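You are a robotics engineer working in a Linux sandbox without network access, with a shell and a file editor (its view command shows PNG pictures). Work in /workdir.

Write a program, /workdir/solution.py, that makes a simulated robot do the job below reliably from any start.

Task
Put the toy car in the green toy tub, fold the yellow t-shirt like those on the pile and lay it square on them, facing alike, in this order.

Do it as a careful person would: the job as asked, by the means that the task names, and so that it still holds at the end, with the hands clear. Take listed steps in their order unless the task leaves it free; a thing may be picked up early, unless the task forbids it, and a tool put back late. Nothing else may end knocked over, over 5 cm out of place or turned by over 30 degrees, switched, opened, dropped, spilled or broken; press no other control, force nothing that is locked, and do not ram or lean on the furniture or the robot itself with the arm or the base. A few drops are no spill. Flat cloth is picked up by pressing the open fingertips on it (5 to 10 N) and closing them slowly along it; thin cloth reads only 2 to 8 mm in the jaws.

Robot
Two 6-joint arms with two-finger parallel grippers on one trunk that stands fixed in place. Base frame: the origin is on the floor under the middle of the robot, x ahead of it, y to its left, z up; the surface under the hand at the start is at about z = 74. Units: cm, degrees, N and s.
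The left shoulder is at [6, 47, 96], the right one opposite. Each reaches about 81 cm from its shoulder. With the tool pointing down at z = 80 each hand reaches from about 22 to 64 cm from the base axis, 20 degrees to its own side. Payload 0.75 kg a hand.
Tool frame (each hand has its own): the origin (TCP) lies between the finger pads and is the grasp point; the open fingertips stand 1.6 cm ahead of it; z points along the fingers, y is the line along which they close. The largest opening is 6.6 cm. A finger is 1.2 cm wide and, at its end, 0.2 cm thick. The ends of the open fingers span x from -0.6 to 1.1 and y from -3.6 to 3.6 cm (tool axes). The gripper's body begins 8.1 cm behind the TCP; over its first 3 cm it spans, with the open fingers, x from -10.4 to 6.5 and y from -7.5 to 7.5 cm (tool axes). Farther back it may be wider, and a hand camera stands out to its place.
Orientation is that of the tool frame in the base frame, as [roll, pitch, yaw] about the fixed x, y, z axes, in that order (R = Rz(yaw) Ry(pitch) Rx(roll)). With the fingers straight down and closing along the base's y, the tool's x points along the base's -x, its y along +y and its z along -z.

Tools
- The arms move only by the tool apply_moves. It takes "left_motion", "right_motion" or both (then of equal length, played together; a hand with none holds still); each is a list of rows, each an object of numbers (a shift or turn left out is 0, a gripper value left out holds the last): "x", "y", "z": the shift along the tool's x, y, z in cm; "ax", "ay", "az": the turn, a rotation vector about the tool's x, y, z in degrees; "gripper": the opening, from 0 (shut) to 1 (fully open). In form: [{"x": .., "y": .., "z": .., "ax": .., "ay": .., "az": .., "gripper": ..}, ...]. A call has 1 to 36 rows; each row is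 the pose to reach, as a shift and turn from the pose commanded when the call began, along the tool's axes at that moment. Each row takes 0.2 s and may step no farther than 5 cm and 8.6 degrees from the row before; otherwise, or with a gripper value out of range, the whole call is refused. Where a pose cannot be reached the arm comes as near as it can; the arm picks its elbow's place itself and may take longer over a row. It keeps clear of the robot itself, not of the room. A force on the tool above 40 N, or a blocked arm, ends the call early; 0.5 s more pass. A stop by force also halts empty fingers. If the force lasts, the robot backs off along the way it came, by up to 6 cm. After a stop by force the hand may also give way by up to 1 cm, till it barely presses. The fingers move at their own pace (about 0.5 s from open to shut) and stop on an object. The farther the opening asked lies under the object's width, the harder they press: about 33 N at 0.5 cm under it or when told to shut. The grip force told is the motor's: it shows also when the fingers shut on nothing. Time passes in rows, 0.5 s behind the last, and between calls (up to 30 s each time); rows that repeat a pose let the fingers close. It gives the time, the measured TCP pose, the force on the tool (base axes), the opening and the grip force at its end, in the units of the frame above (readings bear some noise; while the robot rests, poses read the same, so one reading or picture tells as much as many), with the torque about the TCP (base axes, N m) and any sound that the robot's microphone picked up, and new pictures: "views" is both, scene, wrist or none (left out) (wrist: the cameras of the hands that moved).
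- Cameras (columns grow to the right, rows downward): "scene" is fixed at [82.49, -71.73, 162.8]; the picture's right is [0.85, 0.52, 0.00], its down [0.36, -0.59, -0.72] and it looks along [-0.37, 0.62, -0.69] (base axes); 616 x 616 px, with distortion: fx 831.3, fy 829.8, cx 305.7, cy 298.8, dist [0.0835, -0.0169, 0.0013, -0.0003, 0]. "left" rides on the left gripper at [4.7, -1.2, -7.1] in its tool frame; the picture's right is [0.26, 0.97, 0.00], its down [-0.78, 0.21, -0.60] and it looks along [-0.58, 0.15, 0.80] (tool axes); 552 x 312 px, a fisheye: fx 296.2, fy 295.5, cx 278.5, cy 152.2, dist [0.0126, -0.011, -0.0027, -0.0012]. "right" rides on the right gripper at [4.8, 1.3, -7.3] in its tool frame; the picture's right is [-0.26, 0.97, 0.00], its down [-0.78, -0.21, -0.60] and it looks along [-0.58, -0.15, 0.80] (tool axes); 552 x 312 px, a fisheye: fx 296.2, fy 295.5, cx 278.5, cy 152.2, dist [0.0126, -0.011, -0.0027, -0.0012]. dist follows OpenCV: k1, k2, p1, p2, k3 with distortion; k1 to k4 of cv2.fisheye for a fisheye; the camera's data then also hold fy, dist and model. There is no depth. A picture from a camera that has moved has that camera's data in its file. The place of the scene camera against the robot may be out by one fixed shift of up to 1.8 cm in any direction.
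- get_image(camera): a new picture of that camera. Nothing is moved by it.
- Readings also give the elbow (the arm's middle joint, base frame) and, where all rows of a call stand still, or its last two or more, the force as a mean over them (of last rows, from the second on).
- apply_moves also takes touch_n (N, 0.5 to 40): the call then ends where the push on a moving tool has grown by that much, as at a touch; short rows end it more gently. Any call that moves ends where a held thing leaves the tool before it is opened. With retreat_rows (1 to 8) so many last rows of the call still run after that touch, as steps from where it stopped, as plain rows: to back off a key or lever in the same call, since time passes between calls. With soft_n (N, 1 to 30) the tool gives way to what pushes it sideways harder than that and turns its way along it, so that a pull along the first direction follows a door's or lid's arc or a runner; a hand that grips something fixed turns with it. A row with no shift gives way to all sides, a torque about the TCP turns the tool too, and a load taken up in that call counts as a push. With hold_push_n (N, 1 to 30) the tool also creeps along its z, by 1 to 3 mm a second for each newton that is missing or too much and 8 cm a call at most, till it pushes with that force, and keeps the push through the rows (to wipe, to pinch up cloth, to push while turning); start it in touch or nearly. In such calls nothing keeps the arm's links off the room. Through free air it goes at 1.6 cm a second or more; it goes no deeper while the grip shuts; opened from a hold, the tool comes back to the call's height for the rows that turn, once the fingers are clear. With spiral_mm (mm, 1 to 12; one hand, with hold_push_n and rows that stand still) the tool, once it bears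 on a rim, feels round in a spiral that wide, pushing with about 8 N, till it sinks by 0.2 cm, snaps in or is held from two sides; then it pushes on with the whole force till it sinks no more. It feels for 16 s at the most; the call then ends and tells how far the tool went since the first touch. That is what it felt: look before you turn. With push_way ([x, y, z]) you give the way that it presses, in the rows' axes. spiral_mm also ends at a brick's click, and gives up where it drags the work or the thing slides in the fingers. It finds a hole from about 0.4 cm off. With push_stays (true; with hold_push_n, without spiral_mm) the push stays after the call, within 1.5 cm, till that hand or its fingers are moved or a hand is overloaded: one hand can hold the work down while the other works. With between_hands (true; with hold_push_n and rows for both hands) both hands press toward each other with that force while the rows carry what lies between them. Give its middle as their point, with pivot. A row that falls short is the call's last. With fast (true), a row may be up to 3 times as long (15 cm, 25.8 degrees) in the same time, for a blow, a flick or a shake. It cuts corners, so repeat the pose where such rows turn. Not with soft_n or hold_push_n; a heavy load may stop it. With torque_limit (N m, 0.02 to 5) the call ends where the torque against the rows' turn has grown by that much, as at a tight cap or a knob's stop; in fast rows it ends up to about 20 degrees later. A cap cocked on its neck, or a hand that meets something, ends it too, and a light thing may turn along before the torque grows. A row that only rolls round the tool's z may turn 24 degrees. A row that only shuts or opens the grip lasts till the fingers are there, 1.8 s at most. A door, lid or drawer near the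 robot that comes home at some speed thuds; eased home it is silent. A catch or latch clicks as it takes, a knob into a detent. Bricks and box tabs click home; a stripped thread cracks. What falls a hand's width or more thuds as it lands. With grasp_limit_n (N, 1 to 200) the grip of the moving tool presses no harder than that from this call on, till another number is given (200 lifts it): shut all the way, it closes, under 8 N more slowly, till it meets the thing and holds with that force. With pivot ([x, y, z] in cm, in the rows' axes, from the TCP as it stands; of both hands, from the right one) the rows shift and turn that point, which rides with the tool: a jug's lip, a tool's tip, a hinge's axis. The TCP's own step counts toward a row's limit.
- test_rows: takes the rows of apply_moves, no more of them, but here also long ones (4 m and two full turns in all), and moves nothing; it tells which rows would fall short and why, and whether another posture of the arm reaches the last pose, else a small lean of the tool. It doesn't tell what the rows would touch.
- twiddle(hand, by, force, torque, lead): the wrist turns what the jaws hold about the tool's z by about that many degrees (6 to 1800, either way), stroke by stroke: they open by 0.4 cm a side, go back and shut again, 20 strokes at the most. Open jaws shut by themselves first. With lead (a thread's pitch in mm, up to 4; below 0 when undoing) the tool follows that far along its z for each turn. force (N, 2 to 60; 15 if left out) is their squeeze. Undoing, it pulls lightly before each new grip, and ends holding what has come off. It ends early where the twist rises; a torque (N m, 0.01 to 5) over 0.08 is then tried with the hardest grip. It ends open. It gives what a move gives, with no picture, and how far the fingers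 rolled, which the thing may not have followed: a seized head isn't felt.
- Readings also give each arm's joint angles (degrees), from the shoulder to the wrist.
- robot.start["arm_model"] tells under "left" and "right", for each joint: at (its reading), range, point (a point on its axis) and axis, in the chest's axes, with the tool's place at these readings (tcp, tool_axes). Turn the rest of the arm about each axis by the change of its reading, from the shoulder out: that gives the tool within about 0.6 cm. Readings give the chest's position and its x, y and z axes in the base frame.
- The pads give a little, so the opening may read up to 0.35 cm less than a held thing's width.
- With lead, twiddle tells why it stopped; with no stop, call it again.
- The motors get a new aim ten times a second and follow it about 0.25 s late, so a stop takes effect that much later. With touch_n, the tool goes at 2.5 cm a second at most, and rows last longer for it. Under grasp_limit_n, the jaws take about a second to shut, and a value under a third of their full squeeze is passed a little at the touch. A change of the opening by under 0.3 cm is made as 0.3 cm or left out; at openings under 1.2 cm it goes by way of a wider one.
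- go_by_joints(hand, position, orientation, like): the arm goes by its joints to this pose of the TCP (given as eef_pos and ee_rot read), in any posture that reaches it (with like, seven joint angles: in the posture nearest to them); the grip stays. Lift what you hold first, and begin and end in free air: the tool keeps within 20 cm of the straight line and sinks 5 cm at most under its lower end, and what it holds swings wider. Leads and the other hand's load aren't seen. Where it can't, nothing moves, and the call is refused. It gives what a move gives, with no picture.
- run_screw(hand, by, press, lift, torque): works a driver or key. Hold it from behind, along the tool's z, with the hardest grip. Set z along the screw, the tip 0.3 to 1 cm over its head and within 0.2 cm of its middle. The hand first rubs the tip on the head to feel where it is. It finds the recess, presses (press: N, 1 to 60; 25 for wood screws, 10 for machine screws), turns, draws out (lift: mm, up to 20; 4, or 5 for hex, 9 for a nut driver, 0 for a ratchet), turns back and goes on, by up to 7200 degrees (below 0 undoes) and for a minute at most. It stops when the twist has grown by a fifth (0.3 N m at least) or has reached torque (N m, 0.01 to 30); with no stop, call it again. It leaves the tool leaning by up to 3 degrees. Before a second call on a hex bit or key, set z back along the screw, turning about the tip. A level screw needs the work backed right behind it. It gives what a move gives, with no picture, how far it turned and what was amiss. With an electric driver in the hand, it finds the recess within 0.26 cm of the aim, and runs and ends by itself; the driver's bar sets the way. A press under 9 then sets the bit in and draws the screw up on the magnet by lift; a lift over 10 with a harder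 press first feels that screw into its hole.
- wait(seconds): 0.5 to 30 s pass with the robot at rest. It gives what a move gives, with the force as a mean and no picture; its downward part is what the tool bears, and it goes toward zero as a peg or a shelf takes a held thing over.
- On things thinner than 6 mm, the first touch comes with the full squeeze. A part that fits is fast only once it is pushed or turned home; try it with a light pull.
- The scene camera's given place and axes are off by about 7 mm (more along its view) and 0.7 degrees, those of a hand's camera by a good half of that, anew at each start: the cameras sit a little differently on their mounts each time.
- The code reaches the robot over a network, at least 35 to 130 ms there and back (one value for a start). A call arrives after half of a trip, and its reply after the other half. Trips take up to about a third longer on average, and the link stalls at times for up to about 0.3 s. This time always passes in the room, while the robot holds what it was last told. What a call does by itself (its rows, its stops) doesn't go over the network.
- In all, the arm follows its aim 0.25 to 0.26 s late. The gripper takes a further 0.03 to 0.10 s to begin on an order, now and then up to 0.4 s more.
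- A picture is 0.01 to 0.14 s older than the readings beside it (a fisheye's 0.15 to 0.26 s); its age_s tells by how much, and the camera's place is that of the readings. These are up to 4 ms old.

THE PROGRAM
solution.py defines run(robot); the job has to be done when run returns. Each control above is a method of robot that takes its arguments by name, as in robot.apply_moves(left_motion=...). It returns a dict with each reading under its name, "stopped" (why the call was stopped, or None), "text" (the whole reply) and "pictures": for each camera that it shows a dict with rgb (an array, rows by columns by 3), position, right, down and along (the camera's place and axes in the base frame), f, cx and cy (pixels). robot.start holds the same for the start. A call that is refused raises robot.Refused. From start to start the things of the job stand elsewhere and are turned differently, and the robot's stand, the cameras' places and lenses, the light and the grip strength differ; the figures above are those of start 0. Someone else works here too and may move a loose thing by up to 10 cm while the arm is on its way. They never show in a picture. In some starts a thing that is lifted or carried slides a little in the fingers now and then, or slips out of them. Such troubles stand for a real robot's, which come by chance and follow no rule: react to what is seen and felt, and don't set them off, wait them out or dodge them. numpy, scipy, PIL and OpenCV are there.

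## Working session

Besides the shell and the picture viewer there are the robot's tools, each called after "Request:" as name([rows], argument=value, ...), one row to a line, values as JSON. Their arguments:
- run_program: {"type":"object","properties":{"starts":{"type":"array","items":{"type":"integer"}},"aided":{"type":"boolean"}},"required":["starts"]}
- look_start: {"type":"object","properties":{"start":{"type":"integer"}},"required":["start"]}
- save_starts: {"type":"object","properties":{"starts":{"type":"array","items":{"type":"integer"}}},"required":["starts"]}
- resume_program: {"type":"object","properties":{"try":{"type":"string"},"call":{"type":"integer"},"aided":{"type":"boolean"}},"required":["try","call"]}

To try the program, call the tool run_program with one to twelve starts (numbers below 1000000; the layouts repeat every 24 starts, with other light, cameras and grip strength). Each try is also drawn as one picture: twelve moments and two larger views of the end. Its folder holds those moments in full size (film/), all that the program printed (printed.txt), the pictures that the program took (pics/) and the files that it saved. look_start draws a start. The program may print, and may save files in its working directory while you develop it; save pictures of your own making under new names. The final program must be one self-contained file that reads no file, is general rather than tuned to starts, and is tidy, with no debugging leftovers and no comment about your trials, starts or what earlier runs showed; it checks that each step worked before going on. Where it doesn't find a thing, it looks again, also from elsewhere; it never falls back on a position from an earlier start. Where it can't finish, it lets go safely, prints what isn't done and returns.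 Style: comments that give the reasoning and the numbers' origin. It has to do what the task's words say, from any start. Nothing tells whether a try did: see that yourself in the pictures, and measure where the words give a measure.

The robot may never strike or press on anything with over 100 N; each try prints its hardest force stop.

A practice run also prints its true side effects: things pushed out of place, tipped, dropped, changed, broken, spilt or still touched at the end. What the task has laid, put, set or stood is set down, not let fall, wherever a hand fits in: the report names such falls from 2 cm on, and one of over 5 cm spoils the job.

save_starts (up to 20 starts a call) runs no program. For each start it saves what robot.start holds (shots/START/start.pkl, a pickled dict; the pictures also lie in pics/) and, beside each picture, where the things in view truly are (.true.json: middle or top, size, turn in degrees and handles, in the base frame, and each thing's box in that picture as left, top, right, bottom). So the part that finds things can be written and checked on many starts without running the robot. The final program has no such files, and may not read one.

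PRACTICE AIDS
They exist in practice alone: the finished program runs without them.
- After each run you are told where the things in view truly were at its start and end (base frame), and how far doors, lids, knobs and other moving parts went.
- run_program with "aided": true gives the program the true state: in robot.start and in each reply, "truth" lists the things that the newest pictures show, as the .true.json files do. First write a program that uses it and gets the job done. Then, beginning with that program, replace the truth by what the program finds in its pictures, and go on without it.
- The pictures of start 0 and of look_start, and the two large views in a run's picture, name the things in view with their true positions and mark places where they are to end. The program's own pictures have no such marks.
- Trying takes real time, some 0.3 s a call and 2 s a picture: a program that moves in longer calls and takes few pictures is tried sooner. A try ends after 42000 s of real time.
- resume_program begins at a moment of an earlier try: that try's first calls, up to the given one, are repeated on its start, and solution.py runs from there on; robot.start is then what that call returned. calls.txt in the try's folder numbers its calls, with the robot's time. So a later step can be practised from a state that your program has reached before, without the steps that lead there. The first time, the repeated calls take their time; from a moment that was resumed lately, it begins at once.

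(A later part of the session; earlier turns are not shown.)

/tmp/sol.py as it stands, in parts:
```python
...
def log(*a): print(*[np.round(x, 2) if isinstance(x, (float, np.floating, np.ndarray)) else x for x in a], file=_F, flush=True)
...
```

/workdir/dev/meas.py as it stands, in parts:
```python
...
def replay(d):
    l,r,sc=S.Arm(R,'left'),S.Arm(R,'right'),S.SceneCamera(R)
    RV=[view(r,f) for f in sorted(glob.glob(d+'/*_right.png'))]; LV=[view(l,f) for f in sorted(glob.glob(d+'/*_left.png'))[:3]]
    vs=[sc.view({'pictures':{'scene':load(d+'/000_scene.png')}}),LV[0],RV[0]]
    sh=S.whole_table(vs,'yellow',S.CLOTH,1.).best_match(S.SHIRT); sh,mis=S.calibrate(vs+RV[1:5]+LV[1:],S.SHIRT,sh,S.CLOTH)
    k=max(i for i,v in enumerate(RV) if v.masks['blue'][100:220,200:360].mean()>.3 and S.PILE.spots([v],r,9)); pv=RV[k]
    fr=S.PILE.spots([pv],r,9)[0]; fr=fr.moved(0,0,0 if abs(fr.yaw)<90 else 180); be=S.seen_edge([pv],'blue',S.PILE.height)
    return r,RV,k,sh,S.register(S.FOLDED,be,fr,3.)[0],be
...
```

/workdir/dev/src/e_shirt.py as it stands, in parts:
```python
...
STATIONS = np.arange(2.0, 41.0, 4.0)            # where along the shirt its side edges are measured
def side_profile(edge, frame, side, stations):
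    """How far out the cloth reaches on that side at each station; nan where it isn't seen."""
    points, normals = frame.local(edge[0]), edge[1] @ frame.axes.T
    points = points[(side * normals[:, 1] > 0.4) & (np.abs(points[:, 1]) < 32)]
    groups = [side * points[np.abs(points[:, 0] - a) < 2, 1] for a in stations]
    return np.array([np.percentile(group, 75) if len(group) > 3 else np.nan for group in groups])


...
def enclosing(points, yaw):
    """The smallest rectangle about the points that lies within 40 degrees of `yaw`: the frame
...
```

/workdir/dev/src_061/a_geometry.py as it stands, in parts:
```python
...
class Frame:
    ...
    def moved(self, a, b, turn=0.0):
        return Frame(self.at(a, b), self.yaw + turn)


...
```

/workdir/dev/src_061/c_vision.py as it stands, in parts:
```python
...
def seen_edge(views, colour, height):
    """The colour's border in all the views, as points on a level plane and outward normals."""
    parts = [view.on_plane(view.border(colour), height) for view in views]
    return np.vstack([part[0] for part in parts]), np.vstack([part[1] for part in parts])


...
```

View /workdir/dev/s.jpg

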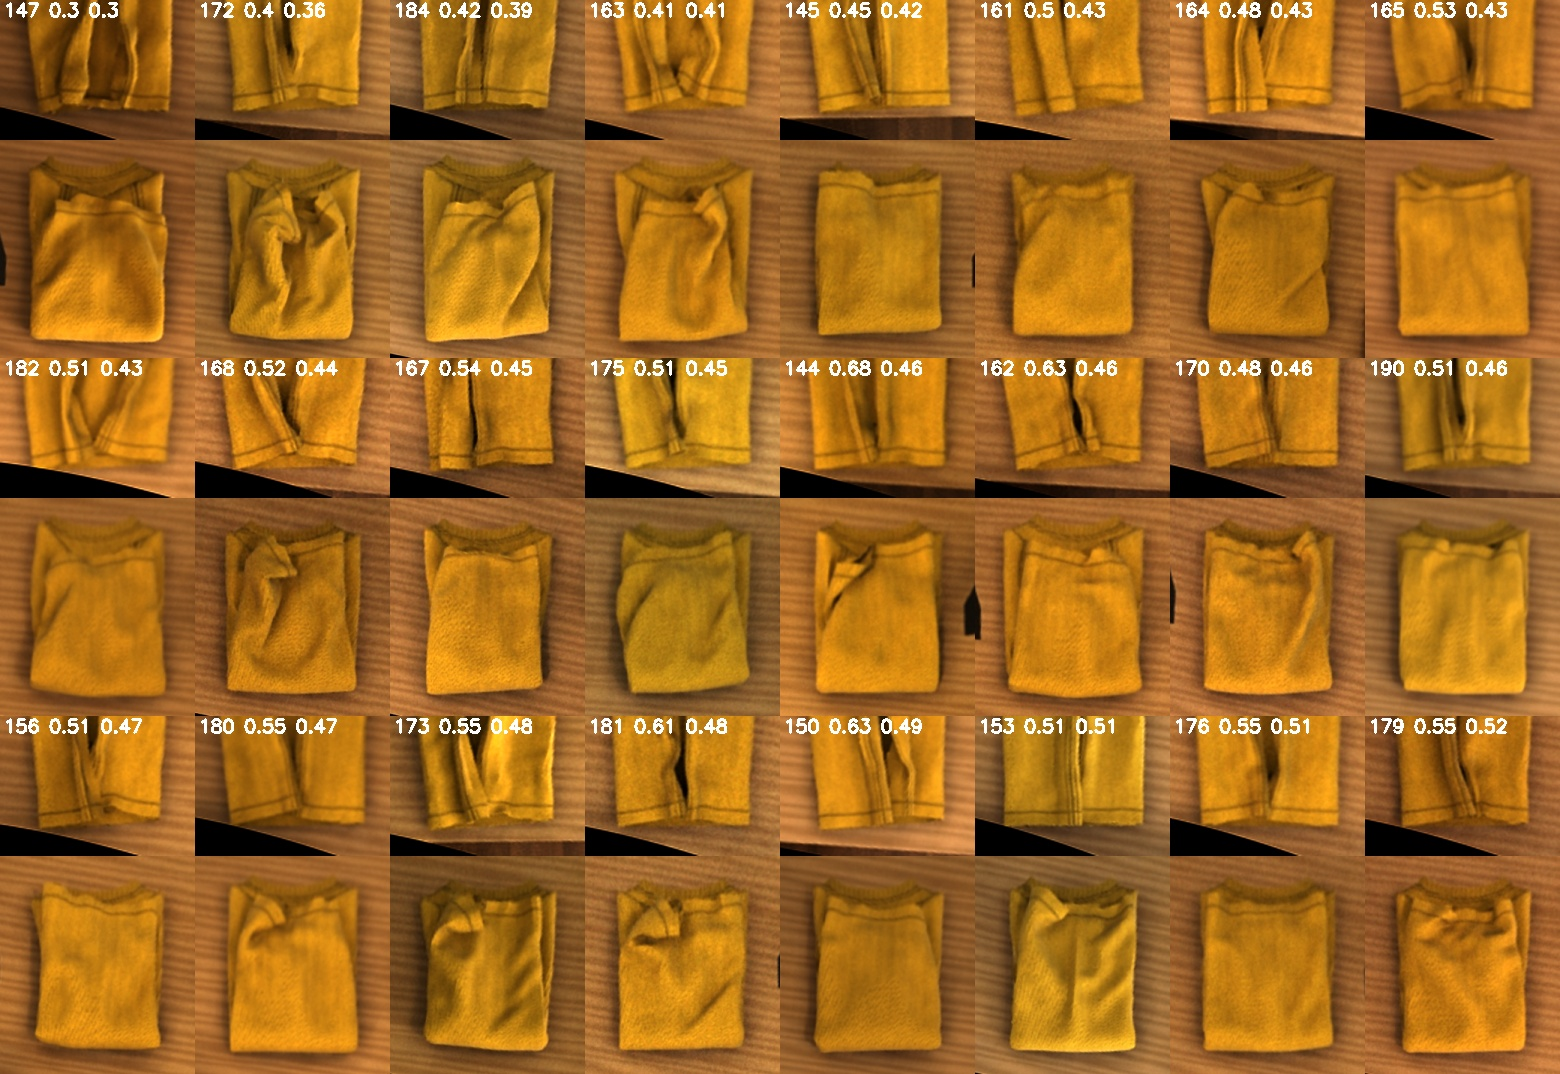

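```bash
cd /workdir; grep -h "^STRIP\|^SIDE\|^TRACK\|^PROF" runs/059_start172/log.txt | cut -c1-220; python3 - <<'E'
import glob,re
for d in sorted(glob.glob('/workdir/runs/05[89]_*')):
    L=open(d+'/log.txt').read().split('\n'); i=max(j for j,l in enumerate(L) if l.startswith('ARCH'))
    o=re.search(r'op (\S+) (\S+)',L[i-1]).groups(); s=[l for l in L[:i] if l.startswith('STRIP')][-1]
    a=[eval(x.replace('nan','0')) for x in re.findall(r'\[[^\]]*,[^\]]*\]',s)]
    print(d[-3:],o,[round(a[0][k]+a[1][k],1) for k in range(5)])
E
cat > /tmp/w.py <<'E'
import sys; sys.path.insert(0,'/workdir/dev'); from meas import *
for d in sorted(glob.glob('/workdir/keep/06[12]_start*')):
    r,RV,k,sh,pile,be=replay(d); st=None
    for v in RV[5:k]:
        e=S.seen_edge([v],'yellow',74.45)
        if len(e[0])<200: continue
        fr,L,W=S.enclosing(e[0],sh.yaw)
        if L>40 and W<25: st=(e,fr.moved(-L/2,0))
    print(d[-3:],sum(S.side_profile(*st,s,S.STATIONS[:5]) for s in(1,-1)).round(1))
E
python3 /tmp/w.py
```

```text
TRACK [ 30.06 -22.16] 7.07 0.74
PROFILE -1 [16.6, 16.6, 16.6, 16.6, nan, nan, -18.7, nan, nan, 20.9]
TRACK [ 29.07 -25.38] 10.13 0.77
PROFILE -1 [6.9, 6.9, 7.3, 8.6, nan, 11.4, nan, nan, 18.2, 14.4]
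TRACK [ 28.96 -25.32] 9.99 0.85
TRACK [ 28.57 -25.16] 8.47 0.76
PROFILE -1 [7.0, 7.0, 7.0, 7.1, 7.1, 7.1, 7.5, 7.5, 8.0, 8.2]
TRACK [ 28.5  -25.15] 8.63 0.63
PROFILE 1 [nan, 16.3, 16.4, 16.6, nan, nan, 16.9, nan, nan, 20.4]
TRACK [ 27.61 -23.47] 5.75 0.94
PROFILE 1 [7.7, 7.8, 8.1, 8.5, 10.4, 12.0, nan, nan, 19.6, 16.1]
TRACK [ 27.39 -23.78] 6.11 0.88
TRACK [ 26.63 -23.35] 4.62 0.86
PROFILE 1 [7.5, 7.7, 8.1, 8.6, 8.9, 9.1, 9.1, 9.0, 8.5, 8.9]
STRIP [ 28.1  -22.71] 4.48 neck 41.96 width [14.4, 14.7, 15.4, 15.9, 16.3, 16.5, 16.6, 16.6, 16.4, 17.1]
STRIP [ 45.8  -21.14] 3.76 neck 22.74 width [16.6, 16.7, 16.5, 16.6, 17.1, 17.3, nan, nan, nan, nan]
SIDES [8.5, 8.7, 9.0, 9.4, 9.4] [8.3, 8.2, 8.7, 8.3, 5.1] ends -11.47 9.64
SIDES [8.3, 8.6, 8.8, 8.8, 8.4] [8.5, 8.6, 8.8, 8.4, 4.9] ends -11.48 10.0
218 [15.7 16.  16.5 16.9 17.2]
220 [14.9 15.3 15.9 16.2 16.1]
224 [15.8 15.9 16.3 16.4 16.6]
225 [15.2 15.5 16.2 16.7 16.9]
227 [15.7 16.1 16.2 16.5 16.8]
228 [14.4 15.3 16.2 16.4 16.6]
229 [14.5 14.8 15.4 16.  16.5]
231 [15.5 15.9 16.2 16.7 17.1]
232 [15.  15.3 15.8 16.2 16.4]
234 [15.2 16.3 17.4 18.2 18.6]
236 [13.5 13.9 14.2 14.3 14.5]
238 [15.6 15.9 16.4 16.6 16.7]
244 [14.7 15.3 15.5 16.3 17. ]
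245 [14.4 14.9 15.6 16.1 16.1]
247 [16.1 16.2 16.4 16.9 17.2]
249 [15.2 15.6 16.2 16.4 16.7]
251 [15.  15.3 15.8 16.3 16.4]
253 [15.1 15.5 16.1 16.5 16.8]
254 [15.8 16.1 16.8 17.3 17.7]
258 [15.  15.3 15.8 16.2 16.1]
259 [15.1 15.5 16.4 16.9 17.1]
260 [15.1 15.3 15.8 16.2 16.8]
261 [14.7 14.8 15.4 15.9 16.1]Traceback (most recent call last):
  File "<stdin>", line 4, in <module>
AttributeError: 'NoneType' object has no attribute 'groups'
```

```bash
cd /workdir && ls dev dev/src && wc -l dev/src/* solution.py && cat dev/src/d_car.py
```

```text
dev:
all.py
ba.py
bat.py
brief.py
build.py
cam.py
camfits.pkl
dry.py
e1.py
e2.py
e3.py
e4.py
e5.py
e6.py
e7.py
ends.py
f248.pkl
fake.py
final_060.py
final_062.py
fit0.py
fk.sh
hs.py
kin.py
lib0.py
lib1.py
m0.jpg
m1.jpg
m2.jpg
meas.py
mont.py
rep.py
rot.py
row.py
s.jpg
s2.jpg
s3.jpg
see.sh
sheet.py
src
src_011
src_027
src_037
src_039
src_043
src_044
src_046
src_058
src_059
src_061
st.py
strips.py
sum.py
sv.py
top.py
tops.py
tz.py
view.py
x
x2.sh
xb.py
xr.py

dev/src:
a_geometry.py
b_arm.py
c_vision.py
d_car.py
e_shirt.py
f_run.py
z_dev.py
   131 dev/src/a_geometry.py
   273 dev/src/b_arm.py
   192 dev/src/c_vision.py
   154 dev/src/d_car.py
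   512 dev/src/e_shirt.py
    60 dev/src/f_run.py
    51 dev/src/z_dev.py
  1283 solution.py
  2656 total

# ---------------------------------------------------------------- the things

class Kind:
    """A thing that is found by its colour: the height at which its silhouette is widest, and
    the silhouette's size from above."""

    def __init__(self, name, colour, height, length, width):
        self.name, self.colour, self.height, self.length, self.width = name, colour, height, length, width

    def spots(self, views, arm, slack):
        """The frames of the patches whose size is right within `slack`, the best first. Patches
        over 78 cm from the shoulder are out of the arm's reach, so they are other things."""
        patches = whole_table(views, self.colour, self.height, 0.2).patches(1.2)
        found = [(abs(length - self.length) + abs(width - self.width), frame)
                 for frame, length, width, area in patches
                 if area > 0.4 * length * width and np.linalg.norm(frame.origin - arm.shoulder[:2]) < 78]
        return [frame for misfit, frame in sorted(found, key=lambda pair: pair[0]) if misfit < slack]

    def locate(self, arm, views, distance):
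        """Find the thing roughly in the views or by searching, then measure it from above."""
        size = self.length + self.width
        guesses = self.spots(views, arm, 0.55 * size)       # a slanted or partial view distorts it
        for target in [guess.origin for guess in guesses[:3]] + search_places(arm):
            for _ in range(3):
                point = np.append(target, self.height)
                outward = azimuth(point - arm.shoulder)
                if arm.viewpoint(point, outward, distance) is None:
                    break
                view = arm.look(point, outward, distance)
                frames = self.spots([view], arm, 0.7 * size)
                if not frames:
                    break
                centred, target = np.linalg.norm(frames[0].origin - target) < 3, frames[0].origin
                if centred and self.spots([view], arm, 0.22 * size):
                    return frames[0], view
        raise Unfinished("the %s was not found" % self.name)


def search_places(arm):
    """Spots that together show all of the table that the arm reaches."""
    side = np.sign(arm.shoulder[1])
    return [np.array([x, side * y]) for y in (15, 35, 55, 75, -5) for x in (35, 55)]


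# Sizes as measured on the things. Of the car only the red body counts, without the wheels.
CAR = Kind("toy car", "red", TABLE + 2.7, 8.8, 2.9)
TUB = Kind("green tub", "green", TABLE + 4.3, 15.0, 10.0)
PILE = Kind("pile of shirts", "blue", TABLE + 3.7, 22.9, 18.9)


# ---------------------------------------------------------------- the car

class CarJob:
    """Puts the car in the tub."""

    HOLD = 1.3      # fingertips over the car's foot: the pads then lie on its sides, between the wheels
    FLOOR = 0.4     # thickness of the tub's floor

    def __init__(self, arm, scene):
        self.arm, self.scene = arm, scene

    def run(self):
        """Look, and act on what is seen, until the car is seen in the tub. Returns the tub's frame."""
        for shift in (0, 0.7, -0.7, 0, 0.7, -0.7, 0):       # along the car, should a finger meet a wheel
            before = self.scene.picture()
            tub, view = TUB.locate(self.arm, [before], 30)
            dev_top('tub', view, tub, (-12, 12, -12, 12), TUB.height, .1); log('TUB', tub.origin, tub.yaw); dev_truth('green toy tub')  #DEV
            if self.holds_car(tub, view):
                return tub
            car, seen = CAR.locate(self.arm, [view, before], 22)
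            dev_top('car', seen, car, (-12, 12, -12, 12), CAR.height, .1); log('CAR', car.origin, car.yaw); dev_truth('toy car')  #DEV
            pick, place = self.plan(car.moved(shift, 0), tub)
            if self.pick_up(car, pick):
                self.deliver(pick, place, before)
        raise Unfinished("the car could not be put in the tub")

    def holds_car(self, tub, view):
        """Whether the car lies in the tub: to lie on its floor, it can be off its middle by
        3 cm along it and 2.5 cm across."""
        return any(np.all(np.abs(tub.local(car.origin)) < [3.2, 2.8])
                   for car in CAR.spots([view], self.arm, 5.0))

    def plan(self, car, tub):
        """Poses for taking the car and for setting it down along the tub.

        A lean along the car, kept in both, adds reach and leaves the car level. Any other tilt
        tips the car in the jaws, so it counts five times as much.
        """
        def best(tip, yaws, lean):
            options = [(self.arm.tilted(tip, tool(yaw, lean), 58.5), cost) for yaw, cost in yaws]
            return min(((5 * tilt + cost, pose) for (tilt, pose), cost in options), key=lambda o: o[0])

        car_yaws = [(car.yaw + flip, 0) for flip in (0, 180)]
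        tub_yaws = [(tub.yaw + flip + skew, abs(skew)) for flip in (0, 180) for skew in (0, -12, 12)]
        plans = []
        for lean in range(-32, 33, 8):
            pick = best(car.at(0, 0, TABLE + self.HOLD), car_yaws, lean)
            place = best(tub.at(0, 0, TABLE + self.HOLD + self.FLOOR), tub_yaws, lean)
            plans.append((pick[0] + place[0] + abs(lean), pick[1], place[1]))
        cost, pick, place = min(plans, key=lambda plan: plan[0])
        log('PLAN cost', cost)  #DEV
        if cost > 200:
            raise Unfinished("the car or the tub is out of the left hand's reach")
        return pick, place

    def hover(self, pose, height):
        """Stop over the pose; returns the pose, corrected for what the hand is off sideways."""
        above = self.arm.raised(pose, pose[0][2] + height)
        self.arm.travel(above)
        return pose[0] + self.arm.shortfall(above[0]) * [0.7, 0.7, 0], pose[1]

    def descend(self, pose):
        """Go down gently. Returns whether the hand got there, or as near as a car allows that
        has slid in the jaws; on the tub's rim it would stop 4 cm short."""
        for _ in range(8):          # friction can feign a touch, but not an upward force over 6 N
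            free = self.arm.move(pose, step=0.5, touch_n=12)
            left = self.arm.pose()[0][2] - pose[0][2]
            if free or left < 0.5 or self.arm.reply["left_force"][2] > 6:
                break
        if free and left > 0.3:     # friction holds the hand back on its way down
            self.arm.move((self.arm.goal()[0] - min(left, 1.5) * UP, pose[1]), step=0.3)
        return left < 2.5

    def withdraw(self):
        self.arm.move(self.arm.raised(self.arm.goal(), TABLE + 11), step=2.5)

    def pick_up(self, car, pose):
        """Returns whether the car hangs in the jaws."""
        pose = self.hover(pose, 6.0)
        # Someone may have moved the car meanwhile: it has to show between the fingers.
        votes = Plan([self.arm.picture()], "red", CAR.height, car, (3.5, 1.0), 0.2).votes
        log('car share', float((votes > 0).mean()), float((votes < 0).mean()))  #DEV
        if (votes < 0).sum() > 0.6 * (votes > 0).sum():
            return False
        if self.descend(pose):
            self.arm.stay(4, opening=0, grasp_limit_n=30)
            # The body is 2.6 wide. Held by a wheel, the jaws would jam in the tub as they open.
            if self.arm.opening() > 3.1:
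                self.arm.stay(3, opening=JAWS)
        self.withdraw()
        return self.arm.grip == 0 and self.arm.opening() > 1.5

    def deliver(self, pick, place, before):
        """Set the car down in the tub, or where it stood if the tub is no longer there."""
        pose = self.hover(place, 7.0)
        if self.arm.opening() < 1.5:        # it has slipped out; the next look finds it
            return
        if self.scene.picture().shows_moved("green", before) or not self.descend(pose):
            self.withdraw()
            self.descend(self.hover(pick, 7.0))
        self.arm.stay(3, opening=3.8)       # no wider: from 4.4 on the fingers meet the tub's walls
        self.withdraw()
```

```bash
cd /workdir && cat dev/src/e_shirt.py | head -420
```

```text
# ---------------------------------------------------------------- the shirt

CLOTH = TABLE + 0.25        # top of the flat shirt
PLY = 0.08                  # what one ply adds to the opening of the shut jaws
# The flat shirt's outline as measured on it: `a` from the middle of the hem, `b` across.
SHIRT = mirrored([(0, 0), (0, 16.62), (26.4, 16.6), (24.9, 20.5), (34.3, 26.4), (39.85, 16.7),
                  (44.3, 6.3), (45.1, 5.45), (43.8, 2.9), (43.55, 0)])
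SLEEVES = {-1: SHIRT[2:6], 1: SHIRT[14:18]}     # by side: -1 is right, 1 is left
COLLAR = SHIRT[6:14]
# The outline of a shirt of the pile, about its middle, with the collar at the far end.
FOLDED = mirrored([(-10.85, 0), (-10.65, 5.5), (-10.1, 7.7), (-9, 8.3), (0, 8.8), (8, 8.95), (9.15, 8.2),
                   (10, 6), (10.85, 5), (10.15, 3), (9.85, 0)])
STATIONS = np.arange(2.0, 41.0, 4.0)            # where along the shirt its side edges are measured


def side_profile(edge, frame, side, stations):
    """How far out the cloth reaches on that side at each station; nan where it isn't seen."""
    points, normals = frame.local(edge[0]), edge[1] @ frame.axes.T
    points = points[(side * normals[:, 1] > 0.4) & (np.abs(points[:, 1]) < 32)]
    groups = [side * points[np.abs(points[:, 0] - a) < 2, 1] for a in stations]
    return np.array([np.percentile(group, 75) if len(group) > 3 else np.nan for group in groups])


def end_of(edge, frame, way, across=(0, 7)):
    """Where the cloth ends toward `way` (1 far, -1 near) in a band of |b|; nan if it isn't seen."""
    points, normals = frame.local(edge[0]), edge[1] @ frame.axes.T
    band = (np.abs(points[:, 1]) >= across[0]) & (np.abs(points[:, 1]) <= across[1])
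    ends = points[(way * normals[:, 0] > 0.5) & band & (np.abs(points[:, 0] - 22) < 45), 0]
    return float(np.median(ends)) if len(ends) > 5 else np.nan


def centred(edge, frame, stations):
    """The frame moved onto the line midway between the two side edges."""
    for _ in range(2):
        middle = (side_profile(edge, frame, 1, stations) - side_profile(edge, frame, -1, stations)) / 2
        seen = np.isfinite(middle)
        if seen.sum() >= 3:
            slope, offset = theilslopes(middle[seen], stations[seen])[:2]
            frame = frame.moved(0, offset, np.degrees(np.arctan(slope)))
    return frame


def enclosing(points, yaw):
    """The smallest rectangle about the points that lies within 40 degrees of `yaw`: the frame
    at its middle, its length and its width."""
    def box(frame):
        low, high = np.percentile(frame.local(points), [0.5, 99.5], axis=0)     # without strays
        return frame.moved(*(low + high) / 2), *(high - low)

    return min((box(Frame([0, 0], yaw + turn)) for turn in np.arange(-40, 40, 0.5)), key=lambda b: b[1] * b[2])


def rolled(pose):
    """By how many degrees the line of the jaws is off the level."""
    return np.degrees(np.arcsin(pose[1][2, 1]))


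class ShirtJob:
    """Folds the shirt and lays it on the pile."""

    MARGIN = 0.8    # the outer fingertip stands this far inside the edge; both have to be on cloth
    REACH = 69.0    # how far from the shoulder the leaning hand can pinch on the table
    SPINE = 12.0    # the packet is turned over about a line this far left of the pile's middle:
                    # half a shirt's width, and 3 for it to rise to the pile's top
    GRIP = 11.6     # it is held this far from its near end, which is half its length
    ROLL = 55.0     # rolled any farther, the gripper's body would touch the table
    LEAN = 20.0     # leaning any farther while it rolls, the wrist would pass its stretched posture

    def __init__(self, arm, scene, shirt, views):
        self.arm, self.scene, self.shirt, self.views = arm, scene, shirt, views
        self.outline = SHIRT        # the part of the outline that still lies as it is known
        self.pile = self.pile_view = self.right_fold = self.edge = None

    def fold(self):
        self.find_pile()
        self.fold_side(-1)
        self.draw_near()
        self.fold_side(1)
        self.fold_hem()

    def lay(self):
        self.find_pile()
        self.put_on_pile()
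        self.square_up()

    def distance(self, point):
        """How far from the shoulder the point lies, seen from above."""
        return np.linalg.norm((point - self.arm.shoulder)[:2])

    # -- looking

    def find_pile(self):
        """The pile's frame: at its middle, `a` toward the collar."""
        self.pile_view = self.scene.picture()
        frame, view = PILE.locate(self.arm, [self.pile_view, self.arm.picture()] + self.views, 44)
        edge = seen_edge([view], "blue", PILE.height)
        # The collar's end is hollow: its tips stand 0.8 beyond the back of the neck.
        hollow = [end_of(edge, frame, way, (3.5, 6)) - end_of(edge, frame, way, (0, 2.5)) for way in (1, -1)]
        self.pile = register(FOLDED, edge, frame.moved(0, 0, 0 if sum(hollow) > 0 else 180), 3.0)[0]
        self.arm.obstacles[PILE] = self.pile
        log('PILE', self.pile.origin, self.pile.yaw, 0, np.array(hollow)); dev_truth('folded blue t-shirt')  #DEV
        dev_top('pile', view, self.pile, (-17, 17, -17, 17), PILE.height, .1, MARKS)  #DEV

    def look_at(self, a, b, distance=50.0):
        return self.arm.look(self.shirt.at(a, b), self.shirt.yaw, distance, 12)

    def track(self, *views):
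        """Follow the shirt's sliding. Returns its seen edge."""
        edge = seen_edge(views, "yellow", CLOTH + 0.1)
        fit = register(self.outline, edge, self.shirt)
        if fit[1] < 0.4:            # someone may have moved it, by up to 10 cm
            fit = max([fit] + [register(self.outline, edge, self.shirt.moved(*7 * heading(way)[:2]))
                               for way in range(0, 360, 45)], key=lambda fit: fit[1])
        self.shirt = fit[0]
        log('TRACK', self.shirt.origin, self.shirt.yaw, fit[1]); dev_truth('yellow t-shirt', self.shirt)  #DEV
        return edge

    # -- handling cloth

    def set_on(self, point, yaw, opening, force, roll=0.0):
        """Press the open fingertips on the cloth, the jaws closing across the azimuth `yaw`."""
        arm = self.arm
        tip, axes = arm.level_stance(point + 0.4 * UP, yaw, roll)
        arm.travel(arm.raised((tip, axes), tip[2] + 4), opening=opening)
        arm.move((tip + 0.3 * UP, axes), step=2, rest=1)
        aim = tip + 0.3 * UP + arm.shortfall(tip) * [1, 1, 0]
        # The push builds up with a time constant of about a second, and not while the jaws shut.
        arm.move((aim, axes), rest=9, **arm.pushing(force))

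    def holds(self):
        """Empty jaws read 0, and each ply of cloth in them 0.08."""
        return self.arm.opening() > PLY

    def pinch(self, point, yaw, opening, force=6, roll=0.0):
        """Pinch up a ridge of the shirt's back and front, which puts four plies in the jaws.
        Returns where the fingertips stood, or None."""
        arm = self.arm
        self.set_on(point, yaw, opening, force, roll)
        if not arm.stay(6, opening=0, grasp_limit_n=30, **arm.pushing(force)):
            arm.stay(4)             # the rising ridge can be taken for a lost grip, which ends the call
        return self.lift(4)

    def scoop_point(self, edge):
        """Where the jaws' middle is when the lower fingertip, 3.5 from it, is on the table 1.2
        outside the left edge that the frame `edge` lies on."""
        roll = np.radians(self.ROLL)
        return edge.at(0, 1.2 - 3.5 * np.cos(roll), TABLE + 3.5 * np.sin(roll))

    def scoop(self, edge, depth, plies):
        """Slide the lower finger `depth` under that edge and shut the jaws. Unlike a pinch, this
        hardly shifts the layers. Returns as `pinch`."""
        arm = self.arm
        self.set_on(self.scoop_point(edge), edge.yaw, JAWS, 3, -self.ROLL)
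        # An aim 0.3 under the touch keeps the fingertip just on the table.
        tip, axes = np.append(arm.goal()[0][:2], arm.pose()[0][2] - 0.3), arm.goal()[1]
        lower = -np.sign(axes[2, 1]) * axes[:, 1]
        arm.move((tip, axes), step=0.4, rest=1)
        tip = tip - (1.2 + depth) * edge.left
        for _ in range(7):          # a fingertip that bears on the table sticks: ease it off until it slides
            arm.move((tip, axes), step=0.7)
            log('LOW', edge.local(arm.pose()[0] + 3.5 * lower))  #DEV
            if edge.local(arm.pose()[0] + 3.5 * lower)[1] < 1.0 - depth:
                break
            tip = tip + 0.3 * UP
        # The hand makes up for most of the lower finger's travel, lest that finger plough the cloth up.
        for opening in np.linspace(JAWS, 0, 7)[1:]:
            shift = 0.7 * (JAWS - opening) / 2 * lower + 0.1 * UP
            arm.move((tip + shift, axes), opening=opening, grasp_limit_n=30)
        arm.stay(3, opening=0, grasp_limit_n=30)
        return self.lift(plies)

    def lift(self, plies):
        """Lift the shut jaws a little, and let go again if they hold fewer than `plies`."""
        arm = self.arm
        tip, axes = arm.pose()[0], arm.goal()[1]
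        arm.move((np.append(arm.goal()[0][:2], tip[2] + 1.5), axes), step=1)
        for _ in range(2):          # jaws that dragged on the table stop short of their 30 N: shut them anew
            if arm.squeeze() < (15 if plies < 7 else 10):       # a whole packet may fall apart meanwhile
                arm.stay(1, opening=0.55)
                arm.stay(2, opening=0)
        log('PINCH', arm.opening(), arm.squeeze())  #DEV
        if arm.opening() > (plies - 0.7) * PLY:
            return tip
        self.let_go(4.0)
        return None

    def lead(self, poses, step=2.0, turn=7.0):
        """Lead the held cloth through the poses. Returns whether it is still held."""
        for _ in range(3):
            if self.arm.move(*poses, step=step, turn=turn) or not self.holds():
                break
            here = self.arm.pose()[0]
            nearest = int(np.argmin([np.linalg.norm(tip - here) for tip, _ in poses]))
            poses = poses[min(nearest + 1, len(poses) - 1):]
        return self.holds()

    def let_go(self, opening=3.0):
        """Open, and draw the fingers off along their length."""
        arm = self.arm
        arm.stay(3, opening=opening)
        tip, axes = arm.goal()
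        way = [arm.tilted(tip - back * axes[:, 2] + up * UP, axes, 58.5)[1] for back, up in ((4, 0), (4, 4))]
        arm.move(*[pose for pose in way if pose], step=2)

    def slide(self, wanted, touch, turn, force=4):
        """Press the open fingertips on the point `touch` (a, b, height) of the shirt and slide
        it along the table into the frame `wanted`. The jaws close across its azimuth plus `turn`."""
        arm, frame = self.arm, self.shirt
        self.set_on(frame.at(*touch), frame.yaw + turn, JAWS, force)
        grip = frame.local(arm.pose()[0])
        slack = arm.goal()[0] - frame.at(*grip)
        shift, swing = wanted.origin - frame.origin, wrap(wanted.yaw - frame.yaw)
        frames = [Frame(frame.origin + shift * t, frame.yaw + swing * t) for t in np.linspace(0, 1, 5)[1:]]
        way = [arm.level_stance(place.at(*grip) + slack, place.yaw + turn) for place in frames]
        arm.move(*way, step=1.2, turn=3, rest=1, **arm.pushing(force))
        tip, axes = arm.goal()
        log('short', arm.shortfall(wanted.at(*grip)))  #DEV
        arm.move((tip + arm.shortfall(wanted.at(*grip)) * [1, 1, 0], axes), step=0.6, rest=1, **arm.pushing(force))
        arm.move(arm.raised((arm.pose()[0], axes), TABLE + 7), step=1.5)
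        self.shirt = wanted

    def turn_over(self, start, end, height, yaws, roll):
        """The poses of an arch from `start` to `end`. The hand rolls over with the flap, or the
        cloth beyond the pinch would stay doubled back; a higher arch would lift the crease."""
        return [self.arm.stance(start + (end - start) * t + UP * height * min(1, 1.15 * np.sin(np.pi * t)),
                                yaws[0] + (yaws[1] - yaws[0]) * t, roll * min(1, 1.3 * t))
                for t in np.linspace(0, 1, 13)[2:]]

    # -- folding

    def fold_side(self, side):
        """Turn the hem's corner over, then lead the sleeve across, which takes the side along.
        Each look shows which of the two still lies out."""
        corner_tries = sleeve_tries = 0
        for _ in range(9):
            views = [self.look_at(19, 4 if side < 0 else 0)]
            profile = side_profile(self.track(*views), self.shirt, side, STATIONS)
            if sleeve_tries and np.isnan(profile[6:]).sum() > 1:        # a finger hides the sleeve
                views.append(self.look_at(32, side * 15, 38))
                profile = side_profile(self.track(*views), self.shirt, side, STATIONS)
            hem, sleeve = np.nanmax([0, *profile[:2]]), np.nanmax([0, *profile[6:]])
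            log('PROFILE', side, profile.round(1).tolist()); dev_top('side%d' % side, views[0], self.shirt)  #DEV
            self.outline = SHIRT[6:] if side < 0 else np.vstack([self.right_fold, COLLAR])
            # Folded parts end at 9, unfolded ones at 16.6 and 26. A narrow pinch creases the cloth
            # least but may take its upper ply alone, so each further try is wider.
            if hem > 12.5 or not corner_tries:
                edge = hem if 12.5 < hem < 15.5 else SHIRT[-2, 1]
                self.turn_corner(side, edge, min(JAWS, 4.5 + 0.7 * corner_tries))
                corner_tries += 1
            elif not 0 < sleeve < 15 or not sleeve_tries:
                self.turn_sleeve(side, views[0], min(JAWS, 3.5 + 0.7 * sleeve_tries))
                sleeve_tries += 1
            else:
                break
        else:
            raise Unfinished("the shirt's %s side could not be folded" % ("left" if side > 0 else "right"))
        if side < 0:
            seen = np.isfinite(profile)
            self.right_fold = np.vstack([(0, 0), (0, 1 - profile[seen][0]), np.c_[STATIONS, -profile][seen]])
            self.outline = np.vstack([self.right_fold, SHIRT[6:]])

    def turn_corner(self, side, edge, opening):
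        """Turn the corner of the hem, which reaches out to `edge`, onto the back."""
        shirt = self.shirt
        # The flap is drawn a little toward the hem so that it lies flat. Any more pulls a waist
        # in at the armpit, and sooner on the left side, which is folded second.
        a, pull = (5.0, 1.0) if side < 0 else (6.0, 0.4)
        start = self.pinch(shirt.at(a, side * (edge - self.MARGIN - opening / 2)), shirt.yaw, opening)
        if start is not None:
            # The inner fingertip's place is mirrored about 8, since so narrow a flap springs back by 1.
            inner = SHIRT[-2, 1] - self.MARGIN - opening
            end = shirt.at(a - pull, side * (2 * 8.0 - inner), TABLE + 3)
            self.lead(self.turn_over(start, end, 3, (shirt.yaw, shirt.yaw), side * 60), step=1.5)
            self.let_go()

    def turn_sleeve(self, side, overview, opening):
        """Pinch the cuff near its upper corner and lead it to its mirror image across the crease."""
        edge = self.track(overview, self.look_at(32, side * 15, 38))
        sleeve = register(SLEEVES[side], edge, self.shirt)[0]
        log('SLEEVE', self.shirt.local(sleeve.at(30, side * 23)), sleeve.yaw - self.shirt.yaw)  #DEV
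        low, high = np.abs(SHIRT[3:5])
        for along in np.arange(0.8, 0.35, -0.05):       # nearer the armpit if the arm is too short
            cuff = Frame(low + along * (high - low), azimuth(high - low))
            grasp, inner = cuff.at(0, -self.MARGIN - opening / 2), cuff.at(0, -self.MARGIN - opening)
            point = sleeve.at(grasp[0], side * grasp[1])
            if self.distance(point) < self.REACH + 1:
                break
        log('ALONG', along, np.linalg.norm((point - self.arm.shoulder)[:2]))  #DEV
        start = self.pinch(point, sleeve.yaw + side * cuff.yaw, opening)
        if start is not None:
            # The creases lie half the pile's width out. The left flap has the right one to climb
            # over, so it is led farther across, and a little toward the collar against its slack.
            crease, pull = (9.35, -0.3) if side < 0 else (8.95, 0.4)
            end = self.shirt.at(inner[0] + pull, side * (2 * crease - inner[1]), TABLE + 3.6)
            yaws = self.shirt.yaw + side * cuff.yaw * np.array([1, -1])
            self.lead(self.turn_over(start, end, 0.23 * np.linalg.norm(end - start), yaws, side * 60))
            self.let_go()

    def draw_near(self):
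        """Slide the shirt to the right until its left cuff is in reach, or the pile is near.
        The hand draws at the folded edge, level with the shirt's middle: pushed cloth buckles."""
        for _ in range(2):
            cuff = (self.shirt.at(32, 22) - self.arm.shoulder)[:2]
            needed = cuff[1] - np.sqrt(max(self.REACH ** 2 - cuff[0] ** 2, 0))
            corners = self.shirt.local([self.pile.at(a, b) for a, b in FOLDED])
            room = -corners[:, 1].max() - PILE.width / 2 - 3.5
            log('DRAG needed', needed, 'room', room)  #DEV
            way = min(needed, room)
            if way < 2.5:
                return
            self.slide(Frame(self.shirt.origin - [0, way], self.shirt.yaw), (21.2, -6.5, CLOTH), 90)
            self.track(self.look_at(19, 4))

    def measure_strip(self):
        """Put the shirt's frame on the axis of the folded strip. Returns how far off its neck is."""
        view = self.look_at(17, 0)
        edge = seen_edge([view], "yellow", CLOTH + 0.2)
        strip = centred(edge, self.shirt, STATIONS)
        hem, neck = end_of(edge, strip, -1, (0, 4)), end_of(edge, strip, 1, (0, 3))
        if np.isnan(hem + neck):
            raise Unfinished("the ends of the folded strip were not seen")
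        self.shirt = strip.moved(hem, 0)
        log('STRIP', self.shirt.origin, strip.yaw, 'neck', neck - hem, 'width', (side_profile(edge, self.shirt, 1, STATIONS) + side_profile(edge, self.shirt, -1, STATIONS)).round(1).tolist()); dev_top('strip', view, self.shirt); dev_truth('yellow t-shirt', self.shirt)  #DEV
        return neck - hem

    def fold_hem(self):
        """Lead the hem up to the collar. The shirt's frame then lies at the packet's middle."""
        # The jaws close along the strip, the outer fingertip 0.9 beyond the hem: so they take
        # both flaps with the body, and leave no loose end.
        opening, bite = 5.4, 1.8
        for _ in range(6):
            neck, strip = self.measure_strip(), self.shirt
            if neck < 30:           # the strip is 43.5 long, the packet half of that
                self.shirt = strip.moved(neck / 2, 0)
                return
            crowded = STAND[0] + 10.1 - strip.at(bite, 0)[0]        # room for the gripper's body
            if crowded > 0:
                self.slide(strip.moved(crowded + 1, 0), (30, 0, TABLE + 1), 0)
                continue
            start = self.pinch(strip.at(bite, 0), strip.yaw + 90, opening, 7, -5)
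            if start is not None:
                # The pinch stops 7.6 short of its mirror image: the sweep takes the hem 6 farther,
                # and it has to end under the collar so that it doesn't show.
                self.turn_hem(strip, strip.local(start)[0], neck - bite - 7.6)
            bite, opening = bite + 1.0, JAWS
        raise Unfinished("the hem could not be folded up")

    def turn_hem(self, strip, start, goal):
        """Lead the held hem along the strip in a high arch, from which it hangs straight."""
        def pose(a, height, most=70):
            """The fingers point back along the trailing cloth as far as the reach allows. They turn
            about the hem's own line alone: any twist flips one of its corners over."""
            tip = strip.at(a, 0, TABLE + height)
            turns = (tool(strip.yaw + 90, 0, roll) for roll in range(most, -62, -2))
            return next(((tip, axes) for axes in turns if self.arm.reaches(tip, axes)), None)

        span = goal - start
        # The arch rises 12 over a ramp up to the packet's top, and never lifts more cloth than it has passed.
        arch = [pose(start + span * t, 0.3 + 3.7 * t + min(12 * min(1, 1.3 * np.sin(np.pi * t)), t * span),
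                     int(70 * min(1, 5 * t))) for t in np.linspace(0, 1, 17)[1:]]
        arch = [step for step in arch + [pose(goal, 3)] if step]
        log('ARCH', [(round(np.degrees(np.arctan2(-w[1][:, 2] @ strip.ahead, -w[1][2, 2]))), round(np.degrees(np.arcsin(-w[1][2, 0]))), round(np.degrees(np.arcsin(-w[1][:, 0] @ strip.ahead)))) for w in [self.arm.goal()] + arch[1::2]])  #DEV
        self.lead(arch, step=1.5)
        # The pinched ridge would fall back on itself, so the opening fingers sweep it on forward.
        self.arm.move(pose(goal + 1.2, 3) or arch[-1], opening=3.0, step=0.6, rest=1)
        sweep = [pose(goal + a, height) for a, height in ((3, 3), (4.5, 3), (6, 3), (7, 8))]
        log('SWEEP', [bool(x) for x in sweep], len(arch))  #DEV
        self.arm.move(*[step for step in sweep if step], step=1.2)

    # -- laying on the pile

    def measure_packet(self, height):
        """Find the folded shirt: its frame then lies at its middle. Returns its length and width."""
        view = self.arm.look(self.shirt.at(0, 0, height), self.shirt.yaw, 44, 5)
        self.edge = seen_edge([view], "yellow", height)
        points = self.edge[0][np.linalg.norm(self.edge[0] - self.shirt.origin, axis=1) < 28]
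        if len(points) < 100:
            raise Unfinished("the folded shirt was lost from sight")
        self.shirt, length, width = enclosing(points, self.shirt.yaw)
        log('PACKET', self.shirt.origin, self.shirt.yaw, 'size', length, width); dev_truth('yellow t-shirt', self.shirt)  #DEV
        dev_top('laid' if height > TABLE + 3 else 'packet', view, self.shirt, (-18, 18, -18, 18), height, .1)  #DEV
        return length, width

    def lean_of(self, pose, frame):
        """By how many degrees the fingers point along the frame."""
        return np.degrees(np.arcsin(pose[1][:, 2] @ frame.ahead))

    def swung(self, angle):
        """The pile's frame, turned about the middle of the spine."""
        return self.pile.moved(0, self.SPINE, angle).moved(0, -self.SPINE)

    def left_page(self):
        """The frame beside the pile from which a turn about the spine brings the packet onto it.
        It is swung toward the robot if the hand would else have to lean too far at its left edge."""
        for angle in range(0, 17, 2):
            page = self.swung(angle).moved(0, 2 * self.SPINE)
            pose = self.arm.level_stance(self.scoop_point(page.moved(0, 9)), page.yaw, -self.ROLL)
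            if self.lean_of(pose, page) < self.LEAN - 1:
                break
        log('SWING', angle, self.lean_of(pose, page))  #DEV
        return page

    def line_up(self):
        """Slide the packet until it lies beside the pile, like the left page of an open book.
        Returns its length and width."""
        for tries_left in (3, 2, 1, 0):
            length, width = self.measure_packet(TABLE + 1)
            if self.scene.picture().shows_moved("blue", self.pile_view):
                log('PILE MOVED')  #DEV
                self.find_pile()
            wanted = self.left_page().moved(length / 2 + FOLDED[0, 0], 0)       # the near ends agree
            off, turn = wanted.local(self.shirt.origin), wrap(self.shirt.yaw - wanted.yaw)
            log('LINE', off, turn)  #DEV
            # The hand makes up for an error across, but the trailing edge keeps one along.
            if not tries_left or (np.all(np.abs(off) < [0.8, 2.0]) and abs(turn) < 3):
                return length, width
            self.slide(wanted, (-4.5, 0, TABLE + 1.2), 0)

    def put_on_pile(self):
```

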